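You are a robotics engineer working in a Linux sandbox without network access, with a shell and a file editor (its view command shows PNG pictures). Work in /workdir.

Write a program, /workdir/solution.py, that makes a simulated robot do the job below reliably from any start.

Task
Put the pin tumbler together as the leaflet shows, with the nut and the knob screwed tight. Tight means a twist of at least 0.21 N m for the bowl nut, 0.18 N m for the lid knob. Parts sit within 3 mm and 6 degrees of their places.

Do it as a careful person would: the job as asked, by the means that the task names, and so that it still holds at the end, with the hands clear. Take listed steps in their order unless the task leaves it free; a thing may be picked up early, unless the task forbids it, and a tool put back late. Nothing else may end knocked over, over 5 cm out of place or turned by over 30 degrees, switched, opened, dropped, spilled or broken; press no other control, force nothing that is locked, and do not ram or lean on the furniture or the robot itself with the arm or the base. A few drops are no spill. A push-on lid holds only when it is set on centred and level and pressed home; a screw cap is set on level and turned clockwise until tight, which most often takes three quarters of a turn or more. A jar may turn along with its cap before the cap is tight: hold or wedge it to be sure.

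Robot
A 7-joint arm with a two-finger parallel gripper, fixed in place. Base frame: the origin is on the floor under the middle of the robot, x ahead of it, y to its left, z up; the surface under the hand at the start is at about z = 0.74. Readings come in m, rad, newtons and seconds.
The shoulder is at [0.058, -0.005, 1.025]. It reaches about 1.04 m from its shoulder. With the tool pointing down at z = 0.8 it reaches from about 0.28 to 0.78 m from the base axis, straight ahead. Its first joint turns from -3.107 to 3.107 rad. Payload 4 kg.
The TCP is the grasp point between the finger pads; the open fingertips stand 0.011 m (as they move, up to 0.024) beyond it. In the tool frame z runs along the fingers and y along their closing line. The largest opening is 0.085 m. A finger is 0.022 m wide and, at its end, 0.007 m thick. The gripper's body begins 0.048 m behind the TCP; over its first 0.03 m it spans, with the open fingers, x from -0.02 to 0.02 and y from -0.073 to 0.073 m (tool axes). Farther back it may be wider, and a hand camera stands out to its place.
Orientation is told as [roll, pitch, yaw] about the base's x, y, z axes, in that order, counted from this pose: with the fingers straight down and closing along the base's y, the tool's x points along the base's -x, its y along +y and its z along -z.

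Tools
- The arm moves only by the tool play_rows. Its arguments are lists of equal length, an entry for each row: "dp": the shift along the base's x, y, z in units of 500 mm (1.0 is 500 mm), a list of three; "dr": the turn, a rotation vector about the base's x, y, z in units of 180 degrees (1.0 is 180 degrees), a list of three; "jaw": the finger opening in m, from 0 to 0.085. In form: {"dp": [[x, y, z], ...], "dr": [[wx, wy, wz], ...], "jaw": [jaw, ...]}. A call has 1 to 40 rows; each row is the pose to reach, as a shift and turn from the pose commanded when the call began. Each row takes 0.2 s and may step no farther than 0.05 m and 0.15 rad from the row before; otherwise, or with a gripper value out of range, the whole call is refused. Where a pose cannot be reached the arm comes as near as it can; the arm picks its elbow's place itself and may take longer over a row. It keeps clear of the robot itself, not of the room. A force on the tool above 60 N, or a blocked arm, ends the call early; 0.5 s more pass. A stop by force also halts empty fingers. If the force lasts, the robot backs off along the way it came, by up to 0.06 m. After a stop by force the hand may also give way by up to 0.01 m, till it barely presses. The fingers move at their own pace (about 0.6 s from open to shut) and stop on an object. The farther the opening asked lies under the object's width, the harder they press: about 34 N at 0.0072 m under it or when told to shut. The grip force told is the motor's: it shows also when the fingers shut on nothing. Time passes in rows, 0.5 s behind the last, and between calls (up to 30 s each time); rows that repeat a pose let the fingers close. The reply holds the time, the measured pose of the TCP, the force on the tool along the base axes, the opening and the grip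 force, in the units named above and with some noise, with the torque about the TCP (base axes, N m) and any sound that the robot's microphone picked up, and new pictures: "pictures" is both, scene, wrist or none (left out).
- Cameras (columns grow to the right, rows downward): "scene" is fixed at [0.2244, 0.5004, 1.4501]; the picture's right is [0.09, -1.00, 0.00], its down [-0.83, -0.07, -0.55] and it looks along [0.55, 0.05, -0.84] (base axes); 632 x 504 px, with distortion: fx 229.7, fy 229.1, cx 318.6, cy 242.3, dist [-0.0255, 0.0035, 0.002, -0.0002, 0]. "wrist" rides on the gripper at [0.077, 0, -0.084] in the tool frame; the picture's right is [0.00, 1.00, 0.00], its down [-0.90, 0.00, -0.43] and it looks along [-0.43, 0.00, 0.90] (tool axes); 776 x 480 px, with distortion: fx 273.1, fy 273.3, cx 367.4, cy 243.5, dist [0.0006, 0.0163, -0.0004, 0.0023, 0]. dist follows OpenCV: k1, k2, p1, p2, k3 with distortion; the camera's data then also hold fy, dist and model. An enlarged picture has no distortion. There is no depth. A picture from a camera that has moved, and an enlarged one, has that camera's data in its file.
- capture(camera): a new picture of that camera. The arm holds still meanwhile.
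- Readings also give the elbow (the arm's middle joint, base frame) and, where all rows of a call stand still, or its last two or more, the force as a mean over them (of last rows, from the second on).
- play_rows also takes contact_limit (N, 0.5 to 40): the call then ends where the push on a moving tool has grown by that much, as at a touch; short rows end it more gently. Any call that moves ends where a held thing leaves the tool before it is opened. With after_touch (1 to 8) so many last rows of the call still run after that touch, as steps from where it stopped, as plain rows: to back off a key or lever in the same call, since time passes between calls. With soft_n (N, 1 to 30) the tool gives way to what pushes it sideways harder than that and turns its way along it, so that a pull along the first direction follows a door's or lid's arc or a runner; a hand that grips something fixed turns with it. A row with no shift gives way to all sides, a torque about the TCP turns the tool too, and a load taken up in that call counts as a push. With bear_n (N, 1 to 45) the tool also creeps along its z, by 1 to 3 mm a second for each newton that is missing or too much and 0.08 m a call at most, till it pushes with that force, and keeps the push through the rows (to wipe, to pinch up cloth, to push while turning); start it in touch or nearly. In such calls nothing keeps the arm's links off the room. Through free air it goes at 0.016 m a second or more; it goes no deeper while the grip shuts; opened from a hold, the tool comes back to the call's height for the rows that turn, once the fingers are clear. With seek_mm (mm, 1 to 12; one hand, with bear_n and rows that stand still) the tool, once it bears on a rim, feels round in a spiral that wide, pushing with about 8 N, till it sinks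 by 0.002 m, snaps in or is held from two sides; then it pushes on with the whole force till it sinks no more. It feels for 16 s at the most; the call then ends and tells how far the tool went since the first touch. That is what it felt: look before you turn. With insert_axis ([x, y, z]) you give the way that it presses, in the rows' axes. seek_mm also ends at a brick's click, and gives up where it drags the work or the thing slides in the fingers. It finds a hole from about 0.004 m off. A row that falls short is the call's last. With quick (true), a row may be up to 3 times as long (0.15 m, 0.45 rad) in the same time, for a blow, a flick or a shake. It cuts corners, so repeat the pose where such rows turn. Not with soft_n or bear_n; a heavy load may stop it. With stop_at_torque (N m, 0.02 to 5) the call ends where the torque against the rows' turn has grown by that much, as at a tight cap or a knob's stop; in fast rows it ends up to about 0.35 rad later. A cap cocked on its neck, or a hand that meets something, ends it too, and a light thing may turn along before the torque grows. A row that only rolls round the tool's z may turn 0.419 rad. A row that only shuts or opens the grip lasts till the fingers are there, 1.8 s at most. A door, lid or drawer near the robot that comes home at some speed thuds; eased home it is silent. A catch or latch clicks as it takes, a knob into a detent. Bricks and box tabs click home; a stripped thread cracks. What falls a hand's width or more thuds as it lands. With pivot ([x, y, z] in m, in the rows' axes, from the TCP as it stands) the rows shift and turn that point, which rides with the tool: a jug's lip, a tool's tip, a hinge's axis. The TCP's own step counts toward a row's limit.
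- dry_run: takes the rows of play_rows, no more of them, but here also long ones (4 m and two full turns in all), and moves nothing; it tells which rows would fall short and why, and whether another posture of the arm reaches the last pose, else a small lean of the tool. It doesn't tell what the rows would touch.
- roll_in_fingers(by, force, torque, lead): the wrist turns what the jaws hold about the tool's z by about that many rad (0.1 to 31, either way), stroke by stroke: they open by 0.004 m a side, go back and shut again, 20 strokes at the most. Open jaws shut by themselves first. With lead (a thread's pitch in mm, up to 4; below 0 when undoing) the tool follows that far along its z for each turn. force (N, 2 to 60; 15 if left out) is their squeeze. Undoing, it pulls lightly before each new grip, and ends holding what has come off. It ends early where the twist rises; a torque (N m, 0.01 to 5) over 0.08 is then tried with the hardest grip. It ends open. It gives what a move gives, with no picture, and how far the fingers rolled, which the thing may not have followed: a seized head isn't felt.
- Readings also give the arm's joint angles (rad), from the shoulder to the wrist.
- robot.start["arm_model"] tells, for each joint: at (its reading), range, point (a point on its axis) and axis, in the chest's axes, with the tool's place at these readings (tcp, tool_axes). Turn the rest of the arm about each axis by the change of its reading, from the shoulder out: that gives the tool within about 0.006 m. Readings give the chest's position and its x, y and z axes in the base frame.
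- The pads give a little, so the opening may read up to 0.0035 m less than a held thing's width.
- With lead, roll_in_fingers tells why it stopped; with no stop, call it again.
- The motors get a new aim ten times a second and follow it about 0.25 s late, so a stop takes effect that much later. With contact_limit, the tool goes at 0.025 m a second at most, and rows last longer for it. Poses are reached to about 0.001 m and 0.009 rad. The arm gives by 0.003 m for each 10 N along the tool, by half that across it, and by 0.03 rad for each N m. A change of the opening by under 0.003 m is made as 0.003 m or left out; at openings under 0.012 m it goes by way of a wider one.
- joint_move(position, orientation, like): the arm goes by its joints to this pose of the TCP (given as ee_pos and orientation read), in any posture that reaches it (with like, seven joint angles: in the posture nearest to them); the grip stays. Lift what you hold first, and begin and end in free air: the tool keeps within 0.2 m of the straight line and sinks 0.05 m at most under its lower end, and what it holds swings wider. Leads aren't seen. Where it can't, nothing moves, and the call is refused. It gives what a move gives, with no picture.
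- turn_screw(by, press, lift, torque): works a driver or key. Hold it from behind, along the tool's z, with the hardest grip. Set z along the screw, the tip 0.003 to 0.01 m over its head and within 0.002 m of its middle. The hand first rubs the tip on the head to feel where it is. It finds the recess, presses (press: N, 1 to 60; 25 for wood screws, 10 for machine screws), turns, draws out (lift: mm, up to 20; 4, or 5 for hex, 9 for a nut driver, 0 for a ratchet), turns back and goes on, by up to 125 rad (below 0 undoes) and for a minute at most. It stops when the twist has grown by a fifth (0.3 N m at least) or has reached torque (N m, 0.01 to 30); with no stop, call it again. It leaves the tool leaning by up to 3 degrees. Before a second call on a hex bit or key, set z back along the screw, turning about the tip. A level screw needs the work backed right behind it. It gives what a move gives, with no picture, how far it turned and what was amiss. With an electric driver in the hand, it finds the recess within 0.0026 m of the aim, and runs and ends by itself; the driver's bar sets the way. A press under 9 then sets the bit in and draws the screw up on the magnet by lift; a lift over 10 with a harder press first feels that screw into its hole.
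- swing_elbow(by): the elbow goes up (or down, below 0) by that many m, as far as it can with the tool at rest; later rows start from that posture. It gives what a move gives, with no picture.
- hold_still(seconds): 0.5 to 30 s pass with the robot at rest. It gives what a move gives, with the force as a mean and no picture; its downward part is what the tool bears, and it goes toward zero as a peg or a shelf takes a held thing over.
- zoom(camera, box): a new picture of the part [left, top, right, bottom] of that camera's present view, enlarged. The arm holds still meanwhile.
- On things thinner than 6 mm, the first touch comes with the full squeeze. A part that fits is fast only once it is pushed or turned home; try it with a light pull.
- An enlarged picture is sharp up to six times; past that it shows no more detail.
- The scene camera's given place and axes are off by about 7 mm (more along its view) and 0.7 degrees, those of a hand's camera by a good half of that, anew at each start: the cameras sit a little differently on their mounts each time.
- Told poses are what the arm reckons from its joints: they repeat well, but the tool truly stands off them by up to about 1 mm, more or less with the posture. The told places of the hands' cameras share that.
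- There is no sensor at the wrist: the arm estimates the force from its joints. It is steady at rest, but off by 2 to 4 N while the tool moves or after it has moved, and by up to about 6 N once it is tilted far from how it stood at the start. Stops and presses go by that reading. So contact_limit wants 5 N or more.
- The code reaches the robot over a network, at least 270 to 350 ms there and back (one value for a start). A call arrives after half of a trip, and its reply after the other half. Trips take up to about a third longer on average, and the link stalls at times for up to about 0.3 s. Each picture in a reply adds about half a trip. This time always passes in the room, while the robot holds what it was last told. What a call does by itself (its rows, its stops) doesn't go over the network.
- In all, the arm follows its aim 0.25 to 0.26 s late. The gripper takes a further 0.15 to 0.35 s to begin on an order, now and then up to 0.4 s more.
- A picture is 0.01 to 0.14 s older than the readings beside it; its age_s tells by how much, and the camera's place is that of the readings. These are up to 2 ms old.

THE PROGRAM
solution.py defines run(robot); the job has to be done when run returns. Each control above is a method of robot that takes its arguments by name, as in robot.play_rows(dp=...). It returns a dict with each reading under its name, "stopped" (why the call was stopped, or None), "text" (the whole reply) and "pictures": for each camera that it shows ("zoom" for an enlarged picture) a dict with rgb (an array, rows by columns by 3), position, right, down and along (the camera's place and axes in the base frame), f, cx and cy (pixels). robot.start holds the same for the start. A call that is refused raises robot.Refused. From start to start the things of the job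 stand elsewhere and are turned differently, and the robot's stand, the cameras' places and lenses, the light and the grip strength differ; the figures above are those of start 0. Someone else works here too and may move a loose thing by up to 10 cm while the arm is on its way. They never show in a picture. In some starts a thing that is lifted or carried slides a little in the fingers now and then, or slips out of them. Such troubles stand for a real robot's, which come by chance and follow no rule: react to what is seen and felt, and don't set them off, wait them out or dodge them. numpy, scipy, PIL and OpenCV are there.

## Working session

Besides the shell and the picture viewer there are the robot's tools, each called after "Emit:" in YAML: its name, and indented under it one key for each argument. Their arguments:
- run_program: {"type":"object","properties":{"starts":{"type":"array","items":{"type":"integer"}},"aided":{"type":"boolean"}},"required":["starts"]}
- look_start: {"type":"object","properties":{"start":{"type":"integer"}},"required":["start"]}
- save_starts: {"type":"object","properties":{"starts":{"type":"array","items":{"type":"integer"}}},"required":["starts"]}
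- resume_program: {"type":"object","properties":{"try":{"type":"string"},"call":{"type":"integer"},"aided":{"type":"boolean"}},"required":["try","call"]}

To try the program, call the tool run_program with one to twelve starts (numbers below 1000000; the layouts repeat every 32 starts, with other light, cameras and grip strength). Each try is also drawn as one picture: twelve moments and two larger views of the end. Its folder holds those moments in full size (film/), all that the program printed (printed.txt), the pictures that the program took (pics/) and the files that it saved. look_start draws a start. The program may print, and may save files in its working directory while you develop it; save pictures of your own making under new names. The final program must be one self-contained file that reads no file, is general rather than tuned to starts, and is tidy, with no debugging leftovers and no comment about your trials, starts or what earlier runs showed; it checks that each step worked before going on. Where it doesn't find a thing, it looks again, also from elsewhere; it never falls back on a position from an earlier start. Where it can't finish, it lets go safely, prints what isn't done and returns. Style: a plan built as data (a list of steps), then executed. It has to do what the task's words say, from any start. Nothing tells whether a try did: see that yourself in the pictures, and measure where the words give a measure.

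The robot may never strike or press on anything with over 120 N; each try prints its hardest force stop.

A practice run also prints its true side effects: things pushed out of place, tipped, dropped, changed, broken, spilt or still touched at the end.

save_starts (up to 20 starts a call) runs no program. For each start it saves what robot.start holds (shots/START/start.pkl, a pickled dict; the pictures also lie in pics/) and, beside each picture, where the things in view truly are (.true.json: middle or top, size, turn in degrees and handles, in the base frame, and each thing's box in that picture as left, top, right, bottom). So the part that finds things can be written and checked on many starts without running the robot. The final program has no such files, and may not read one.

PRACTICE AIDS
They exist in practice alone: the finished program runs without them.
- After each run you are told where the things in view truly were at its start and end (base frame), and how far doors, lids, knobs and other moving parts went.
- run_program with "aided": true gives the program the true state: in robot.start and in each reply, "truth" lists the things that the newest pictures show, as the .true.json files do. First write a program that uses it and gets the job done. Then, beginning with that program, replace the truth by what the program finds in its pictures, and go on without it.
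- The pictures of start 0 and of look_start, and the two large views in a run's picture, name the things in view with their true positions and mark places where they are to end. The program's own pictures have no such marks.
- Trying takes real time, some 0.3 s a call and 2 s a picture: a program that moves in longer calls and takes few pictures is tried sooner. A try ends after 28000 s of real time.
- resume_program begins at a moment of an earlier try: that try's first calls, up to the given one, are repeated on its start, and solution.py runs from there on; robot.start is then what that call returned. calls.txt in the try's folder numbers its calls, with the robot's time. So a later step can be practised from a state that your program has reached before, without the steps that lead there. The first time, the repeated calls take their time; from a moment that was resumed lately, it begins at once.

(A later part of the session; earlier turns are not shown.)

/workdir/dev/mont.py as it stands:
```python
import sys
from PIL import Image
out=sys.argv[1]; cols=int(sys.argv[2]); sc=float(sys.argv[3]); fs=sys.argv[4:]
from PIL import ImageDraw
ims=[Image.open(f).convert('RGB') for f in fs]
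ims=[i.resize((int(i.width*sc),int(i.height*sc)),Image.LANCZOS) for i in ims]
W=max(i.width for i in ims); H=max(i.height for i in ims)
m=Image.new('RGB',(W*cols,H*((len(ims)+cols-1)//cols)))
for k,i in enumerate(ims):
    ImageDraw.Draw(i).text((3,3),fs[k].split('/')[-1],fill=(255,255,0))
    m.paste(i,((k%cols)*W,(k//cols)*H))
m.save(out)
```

Emit:
resume_program:
  try: "006_start0"
  call: 146
  aided: true

```text
start 0: the program ran to its end; ended at 468 s after 46 calls; force stops 0; side effects: none; picture: runs/007_start0/film.png
truly, at the start (base frame, m): coil spring middle [0.471, 0.234, 0.767], turned -43.0 degrees; coil spring middle [0.5, 0.207, 0.767], turned -43.0 degrees; coil spring middle [0.529, 0.179, 0.767], turned -43.0 degrees; coil spring middle [0.559, 0.152, 0.767], turned -43.0 degrees; motor deck middle [0.26, 0.455, 0.815], turned -10.0 degrees; tumbler bowl middle [0.424, 0.661, 0.782], turned -6.0 degrees; thick washer middle [0.592, 0.122, 0.756], turned -43.0 degrees; tumbler lid middle [0.705, 0.235, 0.751], turned -47.0 degrees; bowl nut middle [0.64, 0.077, 0.753], turned -43.0 degrees; lid knob middle [0.757, 0.022, 0.75], turned 5.0 degrees; spring board middle [0.562, 0.149, 0.749], turned -43.0 degrees; tumbler base middle [0.544, 0.375, 0.771], turned -45.0 degrees
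truly, at the end (base frame, m): motor deck middle [0.544, 0.375, 0.875], turned -46.0 degrees; tumbler bowl middle [0.544, 0.375, 0.874], turned -31.0 degrees; thick washer middle [0.545, 0.375, 0.896], turned -44.0 degrees; tumbler lid middle [0.705, 0.235, 0.751], turned -47.0 degrees; bowl nut middle [0.544, 0.375, 0.904], turned -53.0 degrees; lid knob middle [0.757, 0.022, 0.75], turned 5.0 degrees; tumbler base middle [0.544, 0.375, 0.771], turned -45.0 degrees; spring board middle [0.562, 0.149, 0.749], turned -43.0 degrees; leaflet middle [0.792, 0.521, 0.873], turned -46.0 degrees
.  ] None
time_s: 273.7
ee_pos: [0.5454, 0.374, 0.9331]
orientation: [0.009, -0.003, 2.393]
wrist_force: [1.0, 0.2, 0.1]
torque: [-0.07, 0.25, 0.06]
opening: 0.0317
grip_force: 33.7
joint angles: [0.813, 0.834, 0.38, 0.977, -0.284, 1.384, -1.243]
elbow: [0.28, 0.224, 1.305]
joints allow a turn about the tool's z of: [2.094, -4.712]
chest position: [-0.0002, -0.0, 1.0248]
chest axes: [[1.0, 0.0, 0.0], [0.0, 1.0, 0.0], [0.0, 0.0, 1.0]]
stopped in row 14: the force on the tool changed by as much as was asked; the commanded pose now lies on the row's line, as far along as the tool got
inhand nut [-0.52  0.64 -0.58] rot [0.58 0.29 0.  ] 0.6
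nut at [543.85 375.12 907.07] rot [0.67 0.24 0.  ] None
time_s: 336.4
ee_pos: [0.545, 0.3736, 0.9307]
orientation: [0.012, 0.009, 0.647]
wrist_force: [0.2, 1.6, 0.2]
mean force: [0.14, 1.33, 0.23]
torque: [-0.1, 0.12, -0.05]
opening: 0.0477
grip_force: 0.1
joint angles: [0.878, 0.855, 0.553, 0.99, -0.424, 1.405, -2.908]
elbow: [0.269, 0.2421, 1.2979]
chest position: [-0.0002, -0.0, 1.0248]
chest axes: [[1.0, 0.0, 0.0], [0.0, 1.0, 0.0], [0.0, 0.0, 1.0]]
fingers rolled: 14.312
strokes: 6
[{'name': 'bowl nut', 'centre': [0.545, 0.374, 0.91], 'size': [0.032, 0.032, 0.011], 'yaw': -143.0, 'tilt': 0, 'foot_top_z': [0.905, 0.916]}]
time_s: 397.9
ee_pos: [0.5454, 0.3745, 0.9286]
orientation: [0.012, 0.005, 0.819]
wrist_force: [0.8, 0.3, -0.4]
mean force: [0.92, 0.38, -0.51]
torque: [-0.03, 0.05, -0.04]
opening: 0.0477
grip_force: 0.1
joint angles: [0.86, 0.852, 0.504, 0.99, -0.389, 1.391, -2.756]
elbow: [0.273, 0.2369, 1.3001]
chest position: [-0.0002, -0.0, 1.0248]
chest axes: [[1.0, 0.0, 0.0], [0.0, 1.0, 0.0], [0.0, 0.0, 1.0]]
fingers rolled: 12.392
strokes: 5
[{'name': 'bowl nut', 'centre': [0.545, 0.375, 0.907], 'size': [0.032, 0.032, 0.011], 'yaw': -130.0, 'tilt': 0, 'foot_top_z': [0.902, 0.913]}]
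time_s: 466.4
ee_pos: [0.5451, 0.3744, 0.9262]
orientation: [-0.007, -0.025, 2.967]
wrist_force: [-0.1, 1.1, 0.4]
mean force: [-0.48, 1.06, 0.46]
torque: [-0.09, 0.09, -0.12]
opening: 0.048
grip_force: 0.0
joint angles: [0.656, 0.831, 0.03, 0.974, -0.045, 1.349, -0.801]
elbow: [0.3089, 0.1849, 1.309]
chest position: [-0.0002, -0.0, 1.0248]
chest axes: [[1.0, 0.0, 0.0], [0.0, 1.0, 0.0], [0.0, 0.0, 1.0]]
fingers rolled: 10.996
strokes: 6
stopped: the twist at the wrist rose to the torque asked for
[{'name': 'bowl nut', 'centre': [0.544, 0.375, 0.904], 'size': [0.032, 0.032, 0.011], 'yaw': -53.0, 'tilt': 0, 'foot_top_z': [0.899, 0.91]}]
```

```bash
cd /workdir; d=$(ls -d runs/* | tail -1); echo $d; cut -c1-400 $d/printed.txt | grep -v -e ^chest -e ^elbow; tail -22 $d/calls.txt; python3 dev/mont.py pics/a.png 3 0.8 $(ls $d/pics/*.png | tail -n +2 | head -15)
```

```text
runs/007_start0
washer [591.91 120.73 753.89] rot [0. 0. 0.] 0.82
at grasp t 225.7 p [0.592, 0.121, 0.7737] o [-0.004, -0.005, 2.395] F [0.5, 0.5, 0.0] T [-0.06, -0.05, 0.1] open 0.048 0.1 q7 -0.691 stop None
closed t 227.9 p [0.5922, 0.1211, 0.7737] o [0.0, 0.0, 2.393] F [0.4, 1.2, 0.3] T [-0.07, 0.01, -0.15] open 0.032 33.1 q7 -0.7 stop None
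lifted t 229.3 p [0.5923, 0.1211, 0.8042] o [0.0, 0.0, 2.393] F [0.7, 0.8, 1.5] T [-0.05, -0.3, -0.17] open 0.032 33.9 q7 -0.7 stop None
inhand washer [-0.46  0.69  0.15] rot [-0.79  0.67  0.  ] 0.71
over t 234.0 p [0.545, 0.3731, 0.9748] o [-0.014, -0.005, 2.393] F [0.4, 0.6, 0.9] T [0.01, -0.11, 0.07] open 0.032 33.4 q7 -1.237 stop None
inhand washer [-0.01  0.02  0.01] rot [-0.03  0.08 -0.  ] 0.71
washer at [544.96 373.61 954.75] rot [-0.04  0.41 -0.11] None
down t 243.3 p [0.5455, 0.3739, 0.9136] o [-0.016, -0.005, 2.391] F [0.7, 0.7, -0.2] T [0.06, 0.07, 0.31] open 0.032 33.5 q7 -1.218 stop stopped in row 17: the force on the tool changed by as much as was asked; the commanded pose now lies on the row's line, as far along as the tool got
washer at [544.88 374.54 893.95] rot [ 0.04  0.33 -0.11] None
inhand washer [ 0.01  0.01 -0.02] rot [-0.12 -0.15  0.  ] 0.72
washer at [544.89 374.54 893.93] rot [-0.08  0.18 -0.11] None
washer [545.06 374.22 893.89] rot [0. 0. 0.] 0.81
nut [639.21  76.79 747.89] rot [0. 0. 0.] 0.54
at grasp t 257.7 p [0.6392, 0.076, 0.7732] o [0.002, 0.0, 2.393] F [1.8, 0.6, 1.3] T [-0.02, 0.18, -0.02] open 0.0467 0.1 q7 -0.634 stop None
closed t 259.4 p [0.6384, 0.0763, 0.773] o [0.0, 0.0, 2.393] F [1.4, 0.9, 0.6] T [0.05, 0.09, -0.06] open 0.0317 33.6 q7 -0.634 stop None
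lifted t 260.8 p [0.6392, 0.0764, 0.803] o [0.0, 0.002, 2.394] F [1.2, 0.7, -1.4] T [-0.08, 0.1, -0.08] open 0.0317 34.4 q7 -0.646 stop None
inhand nut [-1.61  0.09 -0.36] rot [ 0.43 -0.67  0.  ] 0.52
over t 265.2 p [0.5453, 0.374, 0.9798] o [0.009, -0.003, 2.393] F [1.4, 0.4, -0.7] T [0.0, -0.01, -0.01] open 0.0317 33.5 q7 -1.257 stop None
inhand nut [-0.01  0.01  0.01] rot [-0.07  0.14  0.  ] 0.53
nut at [544.27 373.98 955.05] rot [ 0.1  -0.05  0.  ] None
down t 273.7 p [0.5454, 0.374, 0.9331] o [0.009, -0.003, 2.393] F [1.0, 0.2, 0.1] T [-0.07, 0.25, 0.06] open 0.0317 33.7 q7 -1.243 stop stopped in row 14: the force on the tool changed by as much as was asked; the commanded pose now lies on the row's line, as far along as the tool got
nut at [544.37 374.48 907.65] rot [ 0.1  -0.05  0.  ] None
time_s: 273.7
ee_pos: [0.5454, 0.374, 0.9331]
orientation: [0.009, -0.003, 2.393]
wrist_force: [1.0, 0.2, 0.1]
torque: [-0.07, 0.25, 0.06]
opening: 0.0317
grip_force: 33.7
joint angles: [0.813, 0.834, 0.38, 0.977, -0.284, 1.384, -1.243]
joints allow a turn about the tool's z of: [2.094, -4.712]
stopped in row 14: the force on the tool changed by as much as was asked; the commanded pose now lies on the row's line, as far along as the tool got
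inhand nut [-0.52  0.64 -0.58] rot [0.58 0.29 0.  ] 0.6
nut at [543.85 375.12 907.07] rot [0.67 0.24 0.  ] None
time_s: 336.4
ee_pos: [0.545, 0.3736, 0.9307]
orientation: [0.012, 0.009, 0.647]
wrist_force: [0.2, 1.6, 0.2]
mean force: [0.14, 1.33, 0.23]
torque: [-0.1, 0.12, -0.05]
opening: 0.0477
grip_force: 0.1
joint angles: [0.878, 0.855, 0.553, 0.99, -0.424, 1.405, -2.908]
fingers rolled: 14.312
strokes: 6
[{'name': 'bowl nut', 'centre': [0.545, 0.374, 0.91], 'size': [0.032, 0.032, 0.011], 'yaw': -143.0, 'tilt': 0, 'foot_top_z': [0.905, 0.916]}]
time_s: 397.9
ee_pos: [0.5454, 0.3745, 0.9286]
orientation: [0.012, 0.005, 0.819]
wrist_force: [0.8, 0.3, -0.4]
mean force: [0.92, 0.38, -0.51]
torque: [-0.03, 0.05, -0.04]
opening: 0.0477
grip_force: 0.1
joint angles: [0.86, 0.852, 0.504, 0.99, -0.389, 1.391, -2.756]
fingers rolled: 12.392
strokes: 5
[{'name': 'bowl nut', 'centre': [0.545, 0.375, 0.907], 'size': [0.032, 0.032, 0.011], 'yaw': -130.0, 'tilt': 0, 'foot_top_z': [0.902, 0.913]}]
time_s: 466.4
ee_pos: [0.5451, 0.3744, 0.9262]
orientation: [-0.007, -0.025, 2.967]
wrist_force: [-0.1, 1.1, 0.4]
mean force: [-0.48, 1.06, 0.46]
torque: [-0.09, 0.09, -0.12]
opening: 0.048
grip_force: 0.0
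joint angles: [0.656, 0.831, 0.03, 0.974, -0.045, 1.349, -0.801]
fingers rolled: 10.996
strokes: 6
stopped: the twist at the wrist rose to the torque asked for
[{'name': 'bowl nut', 'centre': [0.544, 0.375, 0.904], 'size': [0.032, 0.032, 0.011], 'yaw': -53.0, 'tilt': 0, 'foot_top_z': [0.899, 0.91]}]
171 256.7 s play_rows
172 257.7 s play_rows
173 259.4 s play_rows
174 260.8 s play_rows
175 261.1 s zoom
176 265.2 s play_rows
177 265.6 s zoom
178 266.9 s play_rows
179 267.9 s play_rows
180 268.9 s play_rows
181 269.9 s play_rows
182 273.7 s play_rows
183 274.1 s zoom
184 336.4 s roll_in_fingers
185 336.7 s zoom
186 337.2 s capture
187 397.9 s roll_in_fingers
188 398.3 s zoom
189 398.8 s capture
190 466.4 s roll_in_fingers
191 466.8 s zoom
192 467.3 s capture
```

```bash
cd /workdir; ls -la . src dev runs; cat src/10_head.py src/20_arm.py
```

```text
.:
total 60
drwxr-xr-x  8 agent agent  4096 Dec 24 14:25 .
drwxr-xr-x 22 root  root   4096 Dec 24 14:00 ..
drwxr-xr-x  2 agent agent  4096 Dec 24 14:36 dev
drwxr-xr-x  2 agent agent  4096 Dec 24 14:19 pics
drwxr-xr-x  8 agent agent  4096 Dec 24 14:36 runs
drwxr-xr-x 18 agent agent  4096 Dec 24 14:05 shots
-rw-r--r--  1 agent agent 25668 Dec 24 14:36 solution.py
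drwxr-xr-x  2 agent agent  4096 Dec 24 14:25 src
drwxr-xr-x  3 agent agent  4096 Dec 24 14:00 start0

dev:
total 76
drwxr-xr-x 2 agent agent 4096 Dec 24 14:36 .
drwxr-xr-x 8 agent agent 4096 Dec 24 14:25 ..
-rw-r--r-- 1 agent agent  192 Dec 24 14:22 cal0.npy
-rw-r--r-- 1 agent agent 1209 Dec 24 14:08 e1.py
-rw-r--r-- 1 agent agent 1521 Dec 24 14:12 e2.py
-rw-r--r-- 1 agent agent 3230 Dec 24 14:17 fit0.py
-rw-r--r-- 1 agent agent  621 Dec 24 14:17 g1.py
-rw-r--r-- 1 agent agent 1486 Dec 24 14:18 g2.py
-rw-r--r-- 1 agent agent 2103 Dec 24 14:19 g3.py
-rw-r--r-- 1 agent agent 1751 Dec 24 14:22 g4.py
-rw-r--r-- 1 agent agent 2595 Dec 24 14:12 lib0.py
-rw-r--r-- 1 agent agent  472 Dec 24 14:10 meas.py
-rw-r--r-- 1 agent agent  528 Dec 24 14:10 mont.py
-rw-r--r-- 1 agent agent 4307 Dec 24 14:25 x1.py
-rw-r--r-- 1 agent agent 2162 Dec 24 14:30 x2.py
-rw-r--r-- 1 agent agent 1637 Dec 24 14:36 x3.py
-rw-r--r-- 1 agent agent  232 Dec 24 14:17 x_deck.npy
-rw-r--r-- 1 agent agent 3028 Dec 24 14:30 xc.py

runs:
total 32
drwxr-xr-x 8 agent agent 4096 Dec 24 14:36 .
drwxr-xr-x 8 agent agent 4096 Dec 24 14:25 ..
drwxr-xr-x 4 agent agent 4096 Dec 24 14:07 002_start1
drwxr-xr-x 4 agent agent 4096 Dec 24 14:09 003_start0
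drwxr-xr-x 4 agent agent 4096 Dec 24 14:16 004_start0
drwxr-xr-x 4 agent agent 4096 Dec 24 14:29 005_start0
drwxr-xr-x 4 agent agent 4096 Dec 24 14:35 006_start0
drwxr-xr-x 4 agent agent 4096 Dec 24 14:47 007_start0

src:
total 36
drwxr-xr-x 2 agent agent  4096 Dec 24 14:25 .
drwxr-xr-x 8 agent agent  4096 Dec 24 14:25 ..
-rw-r--r-- 1 agent agent  2506 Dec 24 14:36 10_head.py
-rw-r--r-- 1 agent agent  5655 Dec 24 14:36 20_arm.py
-rw-r--r-- 1 agent agent 10411 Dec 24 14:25 30_see.py
-rw-r--r-- 1 agent agent  2431 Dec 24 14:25 40_parts.py
"""Puts the pin tumbler together: springs, deck, bowl, washer, nut, lid and knob.

The hand camera is calibrated on the tumbler's base. Every part is then located by fitting
its outline to pictures: where it stands, how it sits in the fingers and how it came to rest.
Poses are 4 x 4 matrices; a part's origin is the middle of its underside, with z up.
"""
from dataclasses import dataclass, field
from itertools import product

import cv2
import numpy as np
from scipy.ndimage import map_coordinates
from scipy.spatial.transform import Rotation

MM = 0.001
TABLE = 0.74
UP = np.array([0.0, 0.0, 1.0])
FINGERS_DOWN = np.diag([-1.0, 1.0, -1.0])
FULLY_OPEN = 0.085


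class Trouble(Exception):
    """Something did not work out, so that the step has to be tried again."""


# ---------------------------------------------------------------- poses

def turn(vector):
    return Rotation.from_rotvec(vector).as_matrix()


def turn_vector(matrix):
    return Rotation.from_matrix(matrix).as_rotvec()


def pose_at(position, rotation=None):
    pose = np.eye(4)
    pose[:3, 3] = position
    if rotation is not None:
        pose[:3, :3] = rotation
    return pose


def upright(x, y, z, yaw=0.0):
    return pose_at([x, y, z], turn(UP * yaw))


def shifted(pose, shift):
    return pose_at(pose[:3, 3] + shift, pose[:3, :3])


def nudge(six):
    """The pose of a shift (first three numbers) and a turn (last three)."""
    return pose_at(six[:3], turn(six[3:]))


def step_between(start, goal):
    """The shift and the turn, along the base's axes, that lead from one pose to the other."""
    return goal[:3, 3] - start[:3, 3], turn_vector(goal[:3, :3] @ start[:3, :3].T)


def stepped(pose, shift, twist):
    return pose_at(pose[:3, 3] + shift, turn(twist) @ pose[:3, :3])


def carry(pose, points):
    return np.asarray(points) @ pose[:3, :3].T + pose[:3, 3]


def level(angle):
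    """The level unit vector at this angle from the base's x."""
    return np.stack([np.cos(angle), np.sin(angle), np.zeros_like(angle)], axis=-1)


def wrap(angle, period=2 * np.pi):
    return (angle + period / 2) % period - period / 2


def yaw_of(pose):
    return np.arctan2(pose[1, 0] - pose[0, 1], pose[0, 0] + pose[1, 1])


def tilt_of(pose):
    return np.arccos(np.clip(pose[2, 2], -1, 1))


def apart(a, b):
    """The level distance between two points."""
    return np.hypot(a[0] - b[0], a[1] - b[1])


def unit(vectors):
    return vectors / np.maximum(np.linalg.norm(vectors, axis=-1, keepdims=True), 1e-12)


# ---------------------------------------------------------------- the arm

SHOULDER = np.array([0.06, 0.0, 1.025])
WRIST_TO_TCP = 0.3095
STRETCH = 0.728
PALM = -0.048


def fingertip(opening):
    """How far the fingertips stand beyond the TCP at this opening."""
    return np.interp(opening, [0, 0.02, 0.035, 0.05, 0.065, 0.085],
                     np.array([24.2, 23.8, 22.6, 20.5, 17.3, 11.0]) * MM)


def bearing(point):
    """The direction in which a point lies, seen from the shoulder."""
    return np.arctan2(point[1] - SHOULDER[1], point[0] - SHOULDER[0])


def hand(heading, lean=0.0, toward=0.0):
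    """The tool's rotation with its camera side at `heading` and its tip leaning `toward`."""
    return turn(level(toward - np.pi / 2) * lean) @ turn(UP * (heading + np.pi)) @ FINGERS_DOWN


def swing_and_heading(pose):
    """Splits the tool's rotation into a lean and a heading within the wrist's one turn."""
    axis = np.cross(-UP, pose[:3, 2])
    swing = unit(axis) * np.arccos(np.clip(-pose[2, 2], -1, 1))
    side = turn(-swing) @ pose[:3, 0]
    outward = bearing(pose[:3, 3])
    return swing, outward + wrap(np.arctan2(side[1], side[0]) - outward)


def wrist_of(pose):
    return pose[:3, 3] - WRIST_TO_TCP * pose[:3, 2] - SHOULDER


def in_reach(pose, spare=0.0):
    return np.linalg.norm(wrist_of(pose)) <= STRETCH - spare


def drawn_in(pose):
    """The pose, moved level toward the robot as far as it takes to reach it."""
    wrist = wrist_of(pose)
    excess = np.hypot(*wrist[:2]) - np.sqrt(STRETCH ** 2 - wrist[2] ** 2)
    return shifted(pose, -max(excess, 0.0) * unit(wrist * [1, 1, 0]))


class Arm:
    """Moves the tool. `pose` is what the readings tell, `aim` what the rows have asked for."""

    def __init__(self, robot):
        self.robot = robot
        self.jaw = FULLY_OPEN
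        self.note(robot.start)

    def note(self, reply, aim=None):
        self.reply = reply
        rotation = Rotation.from_euler("xyz", reply["orientation"]).as_matrix() @ FINGERS_DOWN
        self.pose = pose_at(reply["ee_pos"], rotation)
        self.opening = reply["opening"]
        self.aim = self.pose
        if aim is not None and not reply["stopped"]:
            shift, twist = step_between(aim, self.pose)
            if np.linalg.norm(shift) < 2 * MM and np.linalg.norm(twist) < 0.02:
                self.aim = stepped(aim, 0.3 * shift, 0.3 * twist)
        return reply

    @property
    def position(self):
        return self.pose[:3, 3].copy()

    def play(self, shifts, turns=None, **options):
        """Plays rows given in metres and radians."""
        shifts = np.array(shifts, float)
        turns = np.zeros_like(shifts) if turns is None else np.array(turns, float)
        reply = self.robot.play_rows(dp=(shifts / 0.5).tolist(), dr=(turns / np.pi).tolist(),
                                     jaw=[float(self.jaw)] * len(shifts), **options)
        return self.note(reply, stepped(self.aim, shifts[-1], turns[-1]))

    def follow(self, *goals, pace=1.0, **options):
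        """Goes through these poses on straight lines, starting and ending gently."""
        keys = np.array([[*pose[:3, 3], *swing, heading] for pose in (self.aim, *goals)
                         for swing, heading in [swing_and_heading(pose)]])
        legs = np.diff(keys, axis=0)
        turning = np.linalg.norm(legs[:, 3:6], axis=1) + abs(legs[:, 6])
        effort = np.maximum(np.linalg.norm(legs[:, :3], axis=1) / 0.042, turning / 0.135) / pace
        marks = np.concatenate([[0], np.cumsum(effort + 1e-6)])
        count = int(np.ceil(marks[-1])) + (2 if marks[-1] > 0.3 else 0)
        speed = np.minimum(1, np.minimum(np.arange(count, 0, -1), np.arange(1, count + 1)) / 3)
        along = np.cumsum(speed) / speed.sum() * marks[-1]
        rows = np.array([np.interp(along, marks, column) for column in keys.T]).T
        poses = [pose_at(row[:3], turn(row[3:6]) @ hand(row[6])) for row in rows]
        while poses:
            steps = [step_between(self.aim, pose) for pose in poses[:40]]
            wide = [i for i, (_, twist) in enumerate(steps) if np.linalg.norm(twist) > 2.9]
            steps = steps[:wide[0]] if wide else steps
            if self.play(*zip(*steps), **options)["stopped"]:
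                break
            poses = poses[len(steps):]
        return self.reply

    def settle(self, goal, point=(0, 0, 0), within=0.3 * MM):
        """Trims away what the servos leave of the way of a point that rides with the tool."""
        for _ in range(4):
            miss = carry(goal, point) - carry(self.pose, point)
            if np.linalg.norm(miss * [1, 1, 0.4]) < within:
                return
            self.play([0.8 * miss])

    def set_jaw(self, jaw):
        self.jaw = jaw
        return self.play([[0, 0, 0]] * 2)

    def slide(self, shift, step=0.01, **options):
        """Shifts the tool straight, without turning it."""
        shift = np.asarray(shift, float)
        count = int(np.clip(np.ceil(np.linalg.norm(shift) / step), 1, 40))
        return self.play(np.outer(np.arange(1, count + 1) / count, shift), **options)

    def unfold(self, goal):
        """Goes by the joints into the elbow-up posture with the wrist in mid-range."""
        outward = bearing(goal[:3, 3])
        like = [outward, 0.5, 0.0, 1.2, 0.0, 1.4, swing_and_heading(goal)[1] - outward]
        angles = Rotation.from_matrix(goal[:3, :3] @ FINGERS_DOWN).as_euler("xyz")
        self.note(self.robot.joint_move(position=goal[:3, 3].tolist(),
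                                        orientation=angles.tolist(),
                                        like=[float(angle) for angle in like]))
```

```bash
cd /workdir; cat src/30_see.py src/40_parts.py
```

```text
# ---------------------------------------------------------------- pictures

class View:
    """A picture of the hand camera, with the camera's and the tool's pose."""

    def __init__(self, picture, mount, correction, opening):
        self.rgb = np.asarray(picture["rgb"])
        self.size = np.array(self.rgb.shape[1::-1])
        self.focal = np.array([picture["f"], picture.get("fy", picture["f"])])
        self.centre = np.array([picture["cx"], picture["cy"]])
        self.dist = picture.get("dist")
        self.told = told_pose(picture)
        self.tool = self.told @ np.linalg.inv(mount)
        self.pose = self.told @ correction
        self.opening = opening
        self.smooth = cv2.GaussianBlur(self.rgb.astype(np.float32), (0, 0), 1.0)

    @property
    def position(self):
        return self.pose[:3, 3]

    def project(self, points, pose=None):
        pose = self.pose if pose is None else pose
        local = (points - pose[:3, 3]) @ pose[:3, :3]
        flat = np.clip(local[..., :2] / np.maximum(local[..., 2:], 1e-3), -3, 3)
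        if self.dist is not None:
            k1, k2, p1, p2, k3 = self.dist
            x, y = flat[..., 0], flat[..., 1]
            r2 = x * x + y * y
            gain = 1 + r2 * (k1 + r2 * (k2 + r2 * k3))
            flat = np.stack([x * gain + 2 * p1 * x * y + p2 * (r2 + 2 * x * x),
                             y * gain + p1 * (r2 + 2 * y * y) + 2 * p2 * x * y], axis=-1)
        return flat * self.focal + self.centre

    def shows(self, points):
        """Which of these points are inside the picture and not behind the gripper."""
        pixels = self.project(points)
        seen = np.all((pixels > 3) & (pixels < self.size - 4), axis=-1)
        to_tool = np.linalg.inv(self.tool)
        eye = carry(to_tool, self.position)
        rays = carry(to_tool, points) - eye + 1e-9
        for low, high in gripper_boxes(self.opening):
            a, b = (low - eye) / rays, (high - eye) / rays
            enter, leave = np.minimum(a, b).max(axis=-1), np.maximum(a, b).min(axis=-1)
            seen &= (enter > leave) | (enter > 1)
        return seen

    def edges_across(self, pixels, normals, reach):
        """The offset along each normal of the best colour edge, and whether there is one."""
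        steps = np.arange(-reach - 1, reach + 1.01, 0.5)
        along = normals[:, ::-1] * [1, -1]
        profile = 0
        for side in (-1.5, 0, 1.5):
            spots = (pixels + side * along)[:, None] + normals[:, None] * steps[:, None]
            profile += np.stack([map_coordinates(self.smooth[..., c], spots.T[::-1], order=1,
                                                 mode="nearest").T for c in range(3)], -1) / 3
        slope = np.linalg.norm(profile[:, 2:] - profile[:, :-2], axis=-1)
        steps = steps[1:-1]
        before, here, after = slope[:, :-2], slope[:, 1:-1], slope[:, 2:]
        peaks = np.where((here >= before) & (here >= after), here, 0)
        best = np.argmax(peaks * np.exp(-(steps[1:-1] / reach) ** 2), axis=1)
        a, b, c = (values[np.arange(len(best)), best] for values in (before, peaks, after))
        offset = steps[1:-1][best] + 0.25 * (a - c) / np.minimum(a - 2 * b + c, -1e-3)
        return offset, b > FAINTEST_EDGE

    def edge_field(self, blur):
        """Per pixel, the strength of the colour edge (0 to 1) with twice its direction."""
        image = cv2.GaussianBlur(self.smooth, (0, 0), blur)
        gx, gy = (cv2.Sobel(image, cv2.CV_32F, *order) * blur / 8 for order in ((1, 0), (0, 1)))
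        doubled = np.stack([(gx * gx - gy * gy).sum(-1), 2 * (gx * gy).sum(-1)], axis=-1)
        strength = np.sqrt(np.linalg.norm(doubled, axis=-1, keepdims=True))
        return unit(doubled) * strength / (strength + 3 * FAINTEST_EDGE)


FAINTEST_EDGE = 1.5


def told_pose(picture):
    axes = np.column_stack([picture["right"], picture["down"], picture["along"]])
    return pose_at(picture["position"], Rotation.from_matrix(axes).as_matrix())


def gripper_boxes(opening):
    """Boxes in the tool frame, as (low, high) corners, round the fingers and their links."""
    tip, gap = fingertip(opening), opening / 2 - 0.5 * MM
    boxes = [([-0.012, gap, -0.03], [0.012, gap + 0.010, tip + MM]),
             ([-0.015, gap, -0.03], [0.015, gap + 0.018, tip - 0.018]),
             ([-0.021, gap + 0.004, -0.09], [0.021, gap + 0.036, tip - 0.038])]
    mirror = np.array([1, -1, 1])
    return [(np.array(low) * side, np.array(high) * side)
            for low, high in boxes for side in (1, mirror)]


# ---------------------------------------------------------------- outlines

@dataclass
class Outline:
    """Points on a part's edges. One counts only where its `facing` points at the camera."""
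    points: np.ndarray
    tangents: np.ndarray
    facing: np.ndarray

    def __add__(self, other):
        return Outline(np.vstack([self.points, other.points]),
                       np.vstack([self.tangents, other.tangents]),
                       np.vstack([self.facing, other.facing]))

    def moved(self, pose):
        return Outline(carry(pose, self.points), self.tangents @ pose[:3, :3].T,
                       self.facing @ pose[:3, :3].T)

    def seen_in(self, view, pose):
        """The points that this view shows of the part at this pose, their pixels and normals."""
        placed = self.moved(pose)
        toward = (placed.facing * unit(view.position - placed.points)).sum(axis=1)
        seen = view.shows(placed.points) & ((toward > 0.04) | ~self.facing.any(axis=1))
        pixels = view.project(placed.points[seen])
        along = unit(view.project(placed.points[seen] + 1e-5 * placed.tangents[seen]) - pixels)
        return self.points[seen], pixels, along[:, ::-1] * [1, -1]


def ring(radius, z, count=48, side=0, slope=0.0, lobes=0, swell=0.0):
    """A level ring (mm); with side 1 or -1 only its half near to or far from the camera."""
    angles = np.arange(count) * 2 * np.pi / count

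    def curve(at):
        return (level(at) * (radius + swell * np.cos(lobes * at))[:, None] + z * UP) * MM

    tangents = unit(curve(angles + 1e-4) - curve(angles - 1e-4))
    return Outline(curve(angles), tangents, side * (np.cross(tangents, UP) + slope * UP))


def four(outline):
    """The outline at each of the four spring seats."""
    copies = [outline.moved(pose_at(seat)) for seat in SEATS]
    return sum(copies[1:], copies[0])


def shank(radius, bottom, top, eye, count=16):
    """The two side lines (mm) of an upright cylinder that is seen from `eye`."""
    spread = np.arccos(min(radius * MM / max(np.hypot(*eye[:2]), 1e-6), 1.0))
    sides = level(np.arctan2(eye[1], eye[0]) + np.array([-spread, spread])) * radius
    points = np.array([side + z * UP for side in sides for z in np.linspace(bottom, top, count)])
    return Outline(points * MM, np.tile(UP, (len(points), 1)), np.zeros_like(points))


SEATS = 59.4 * MM * level(np.arange(4) * np.pi / 2)


# ---------------------------------------------------------------- fitting

def best_of(view, outline, pose, moves, step):
    """The pose, among these small moves of it, whose outline lies best on edges."""
    points, pixels, normals = outline.seen_in(view, pose)
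    if len(points) < 12:
        return pose
    scale = view.focal[0] / np.linalg.norm(carry(pose, points.mean(axis=0)) - view.position)
    field = view.edge_field(max(1.0, 0.6 * step * scale))
    doubled = np.stack([normals[:, 0] ** 2 - normals[:, 1] ** 2, 2 * normals.prod(axis=1)], -1)
    scores = []
    for batch in np.array_split(moves, len(moves) // 2000 + 1):
        moved = np.einsum("mij,nj->mni", turn(batch[:, 3:]), points) + batch[:, None, :3]
        spots = np.clip(np.rint(view.project(carry(pose, moved))).astype(int), 0, view.size - 1)
        agreement = (field[spots[..., 1], spots[..., 0]] * doubled).sum(axis=-1)
        scores.append(np.maximum(agreement, -0.1).mean(axis=1))
    return pose @ nudge(moves[np.argmax(np.concatenate(scores))])


def grid(step, x=0.0, y=0.0, z=0.0, yaws=(0.0,)):
    """Small moves: shifts by up to so much along each axis, with each of the yaws."""
    axes = [np.arange(-round(span / step), round(span / step) + 1) * step for span in (x, y, z)]
    return np.array(list(product(*axes, [0.0], [0.0], yaws)))


def fit(views, outline, pose, spread, reaches=(6, 4, 2.5, 2.5), camera_spread=None):
    """Snaps the outline onto the edges in the views.

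    `spread` tells how far the pose may be off, along and about its own axes. With
    `camera_spread` the camera's place on its mount is fitted too. Gives the pose, the share
    of the outline that lies on edges, and the camera's correction.
    """
    spread = np.concatenate([spread, np.zeros(6) if camera_spread is None else camera_spread])
    free = np.flatnonzero(spread)
    scaled = np.zeros(len(free))
    starts = [view.pose for view in views]

    def unpack(values):
        full = np.zeros(12)
        full[free] = values * spread[free]
        return pose @ nudge(full[:6]), nudge(full[6:])

    def misses(values):
        placed, correction = unpack(values)
        return np.concatenate([
            ((view.project(carry(placed, points), start @ correction) - found) * normals).sum(1)
            for view, start, (points, found, normals) in zip(views, starts, matches)])

    for reach in reaches:
        placed, correction = unpack(scaled)
        matches, expected = [], 0
        for view, start in zip(views, starts):
            view.pose = start @ correction
            points, pixels, normals = outline.seen_in(view, placed)
            expected += len(points)
            if len(points) < 12:
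                return placed, 0.0, correction
            offset, ok = view.edges_across(pixels, normals, reach)
            matches.append((points[ok], (pixels + normals * offset[:, None])[ok], normals[ok]))
        for _ in range(4):
            miss = misses(scaled)
            slopes = np.column_stack([(misses(scaled + 1e-3 * axis) - miss) / 1e-3
                                      for axis in np.eye(len(free))])
            weights = 1 / (1 + (miss / max(0.7, reach / 4)) ** 2)
            normal = slopes.T @ (slopes * weights[:, None]) + 4 * np.eye(len(free))
            scaled -= np.linalg.solve(normal, slopes.T @ (weights * miss) + 4 * scaled)
    placed, correction = unpack(scaled)
    return placed, np.sum(abs(misses(scaled)) < 1.2) / expected, correction


# ---------------------------------------------------------------- the parts

@dataclass
class Part:
    name: str
    radius: float
    height: float
    outline: Outline


BASE = Part("base", 0.086, 0.063, ring(80, 47.2, 96, -1, 0.128) + ring(76.8, 51.8, 48) + four(ring(3, 63, 12)))
SPRING = Part("spring", 0.0095, 0.038, ring(9.2, 38) + ring(5.7, 38, 32))
DECK = Part("deck", 0.075, 0.151, ring(75, 32.2, 96) + four(ring(4.9, 32.2, 12)))
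BOWL = Part("bowl", 0.085, 0.084, ring(85, 84, 72) + ring(81.4, 84, 72) + ring(15, 62, 32) + ring(7.3, 62, 24))
WASHER = Part("washer", 0.016, 0.005, ring(16, 5) + ring(5.4, 4.4, 24))
NUT = Part("nut", 0.016, 0.011, ring(15.4, 11) + ring(6, 11, 32))
LID = Part("lid", 0.087, 0.022, ring(87, 9.3, 96) + ring(16, 22, 32) + ring(3.75, 22, 16))
KNOB = Part("knob", 0.0187, 0.020, ring(17.35, 19.6, 96, -1, lobes=6, swell=1.25) + ring(17.35, 6.4, 96, 1, lobes=6, swell=1.25) + ring(3.3, 19.3, 24) + ring(4, 20, 24))


class Eye:
    """The hand camera."""

    def __init__(self, arm):
        self.arm = arm
        self.wide = arm.robot.start["pictures"]["wrist"]
        self.mounts = []
        self.note_mount(self.wide)
        self.correction = np.eye(4)

    def note_mount(self, picture):
        self.mounts.append(np.linalg.inv(self.arm.pose) @ told_pose(picture))
        mounts = np.array(self.mounts)
        self.mount = pose_at(mounts[:, :3, 3].mean(axis=0),
                             Rotation.from_matrix(mounts[:, :3, :3]).mean().as_matrix())

    def look(self):
        picture = self.arm.robot.capture(camera="wrist")["pictures"]["wrist"]
        return View(picture, self.mount, self.correction, self.arm.opening)

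    def zoom(self, points, margin):
        """An enlarged picture of these points with a margin (m) round them."""
        wide = View(self.wide, self.mount, self.correction, self.arm.opening)
        wide.pose = self.arm.pose @ self.mount @ self.correction
        pixels = wide.project(points)
        depth = (points.mean(axis=0) - wide.position) @ wide.pose[:3, 2]
        border = margin * wide.focal / max(depth, 0.05)
        low = np.clip(pixels.min(axis=0) - border, 0, wide.size - 60)
        high = np.clip(pixels.max(axis=0) + border, low + 60, wide.size)
        reply = self.arm.robot.zoom(camera="wrist", box=[int(v) for v in (*low, *high)])
        return View(reply["pictures"]["zoom"], self.mount, self.correction, self.arm.opening)
```

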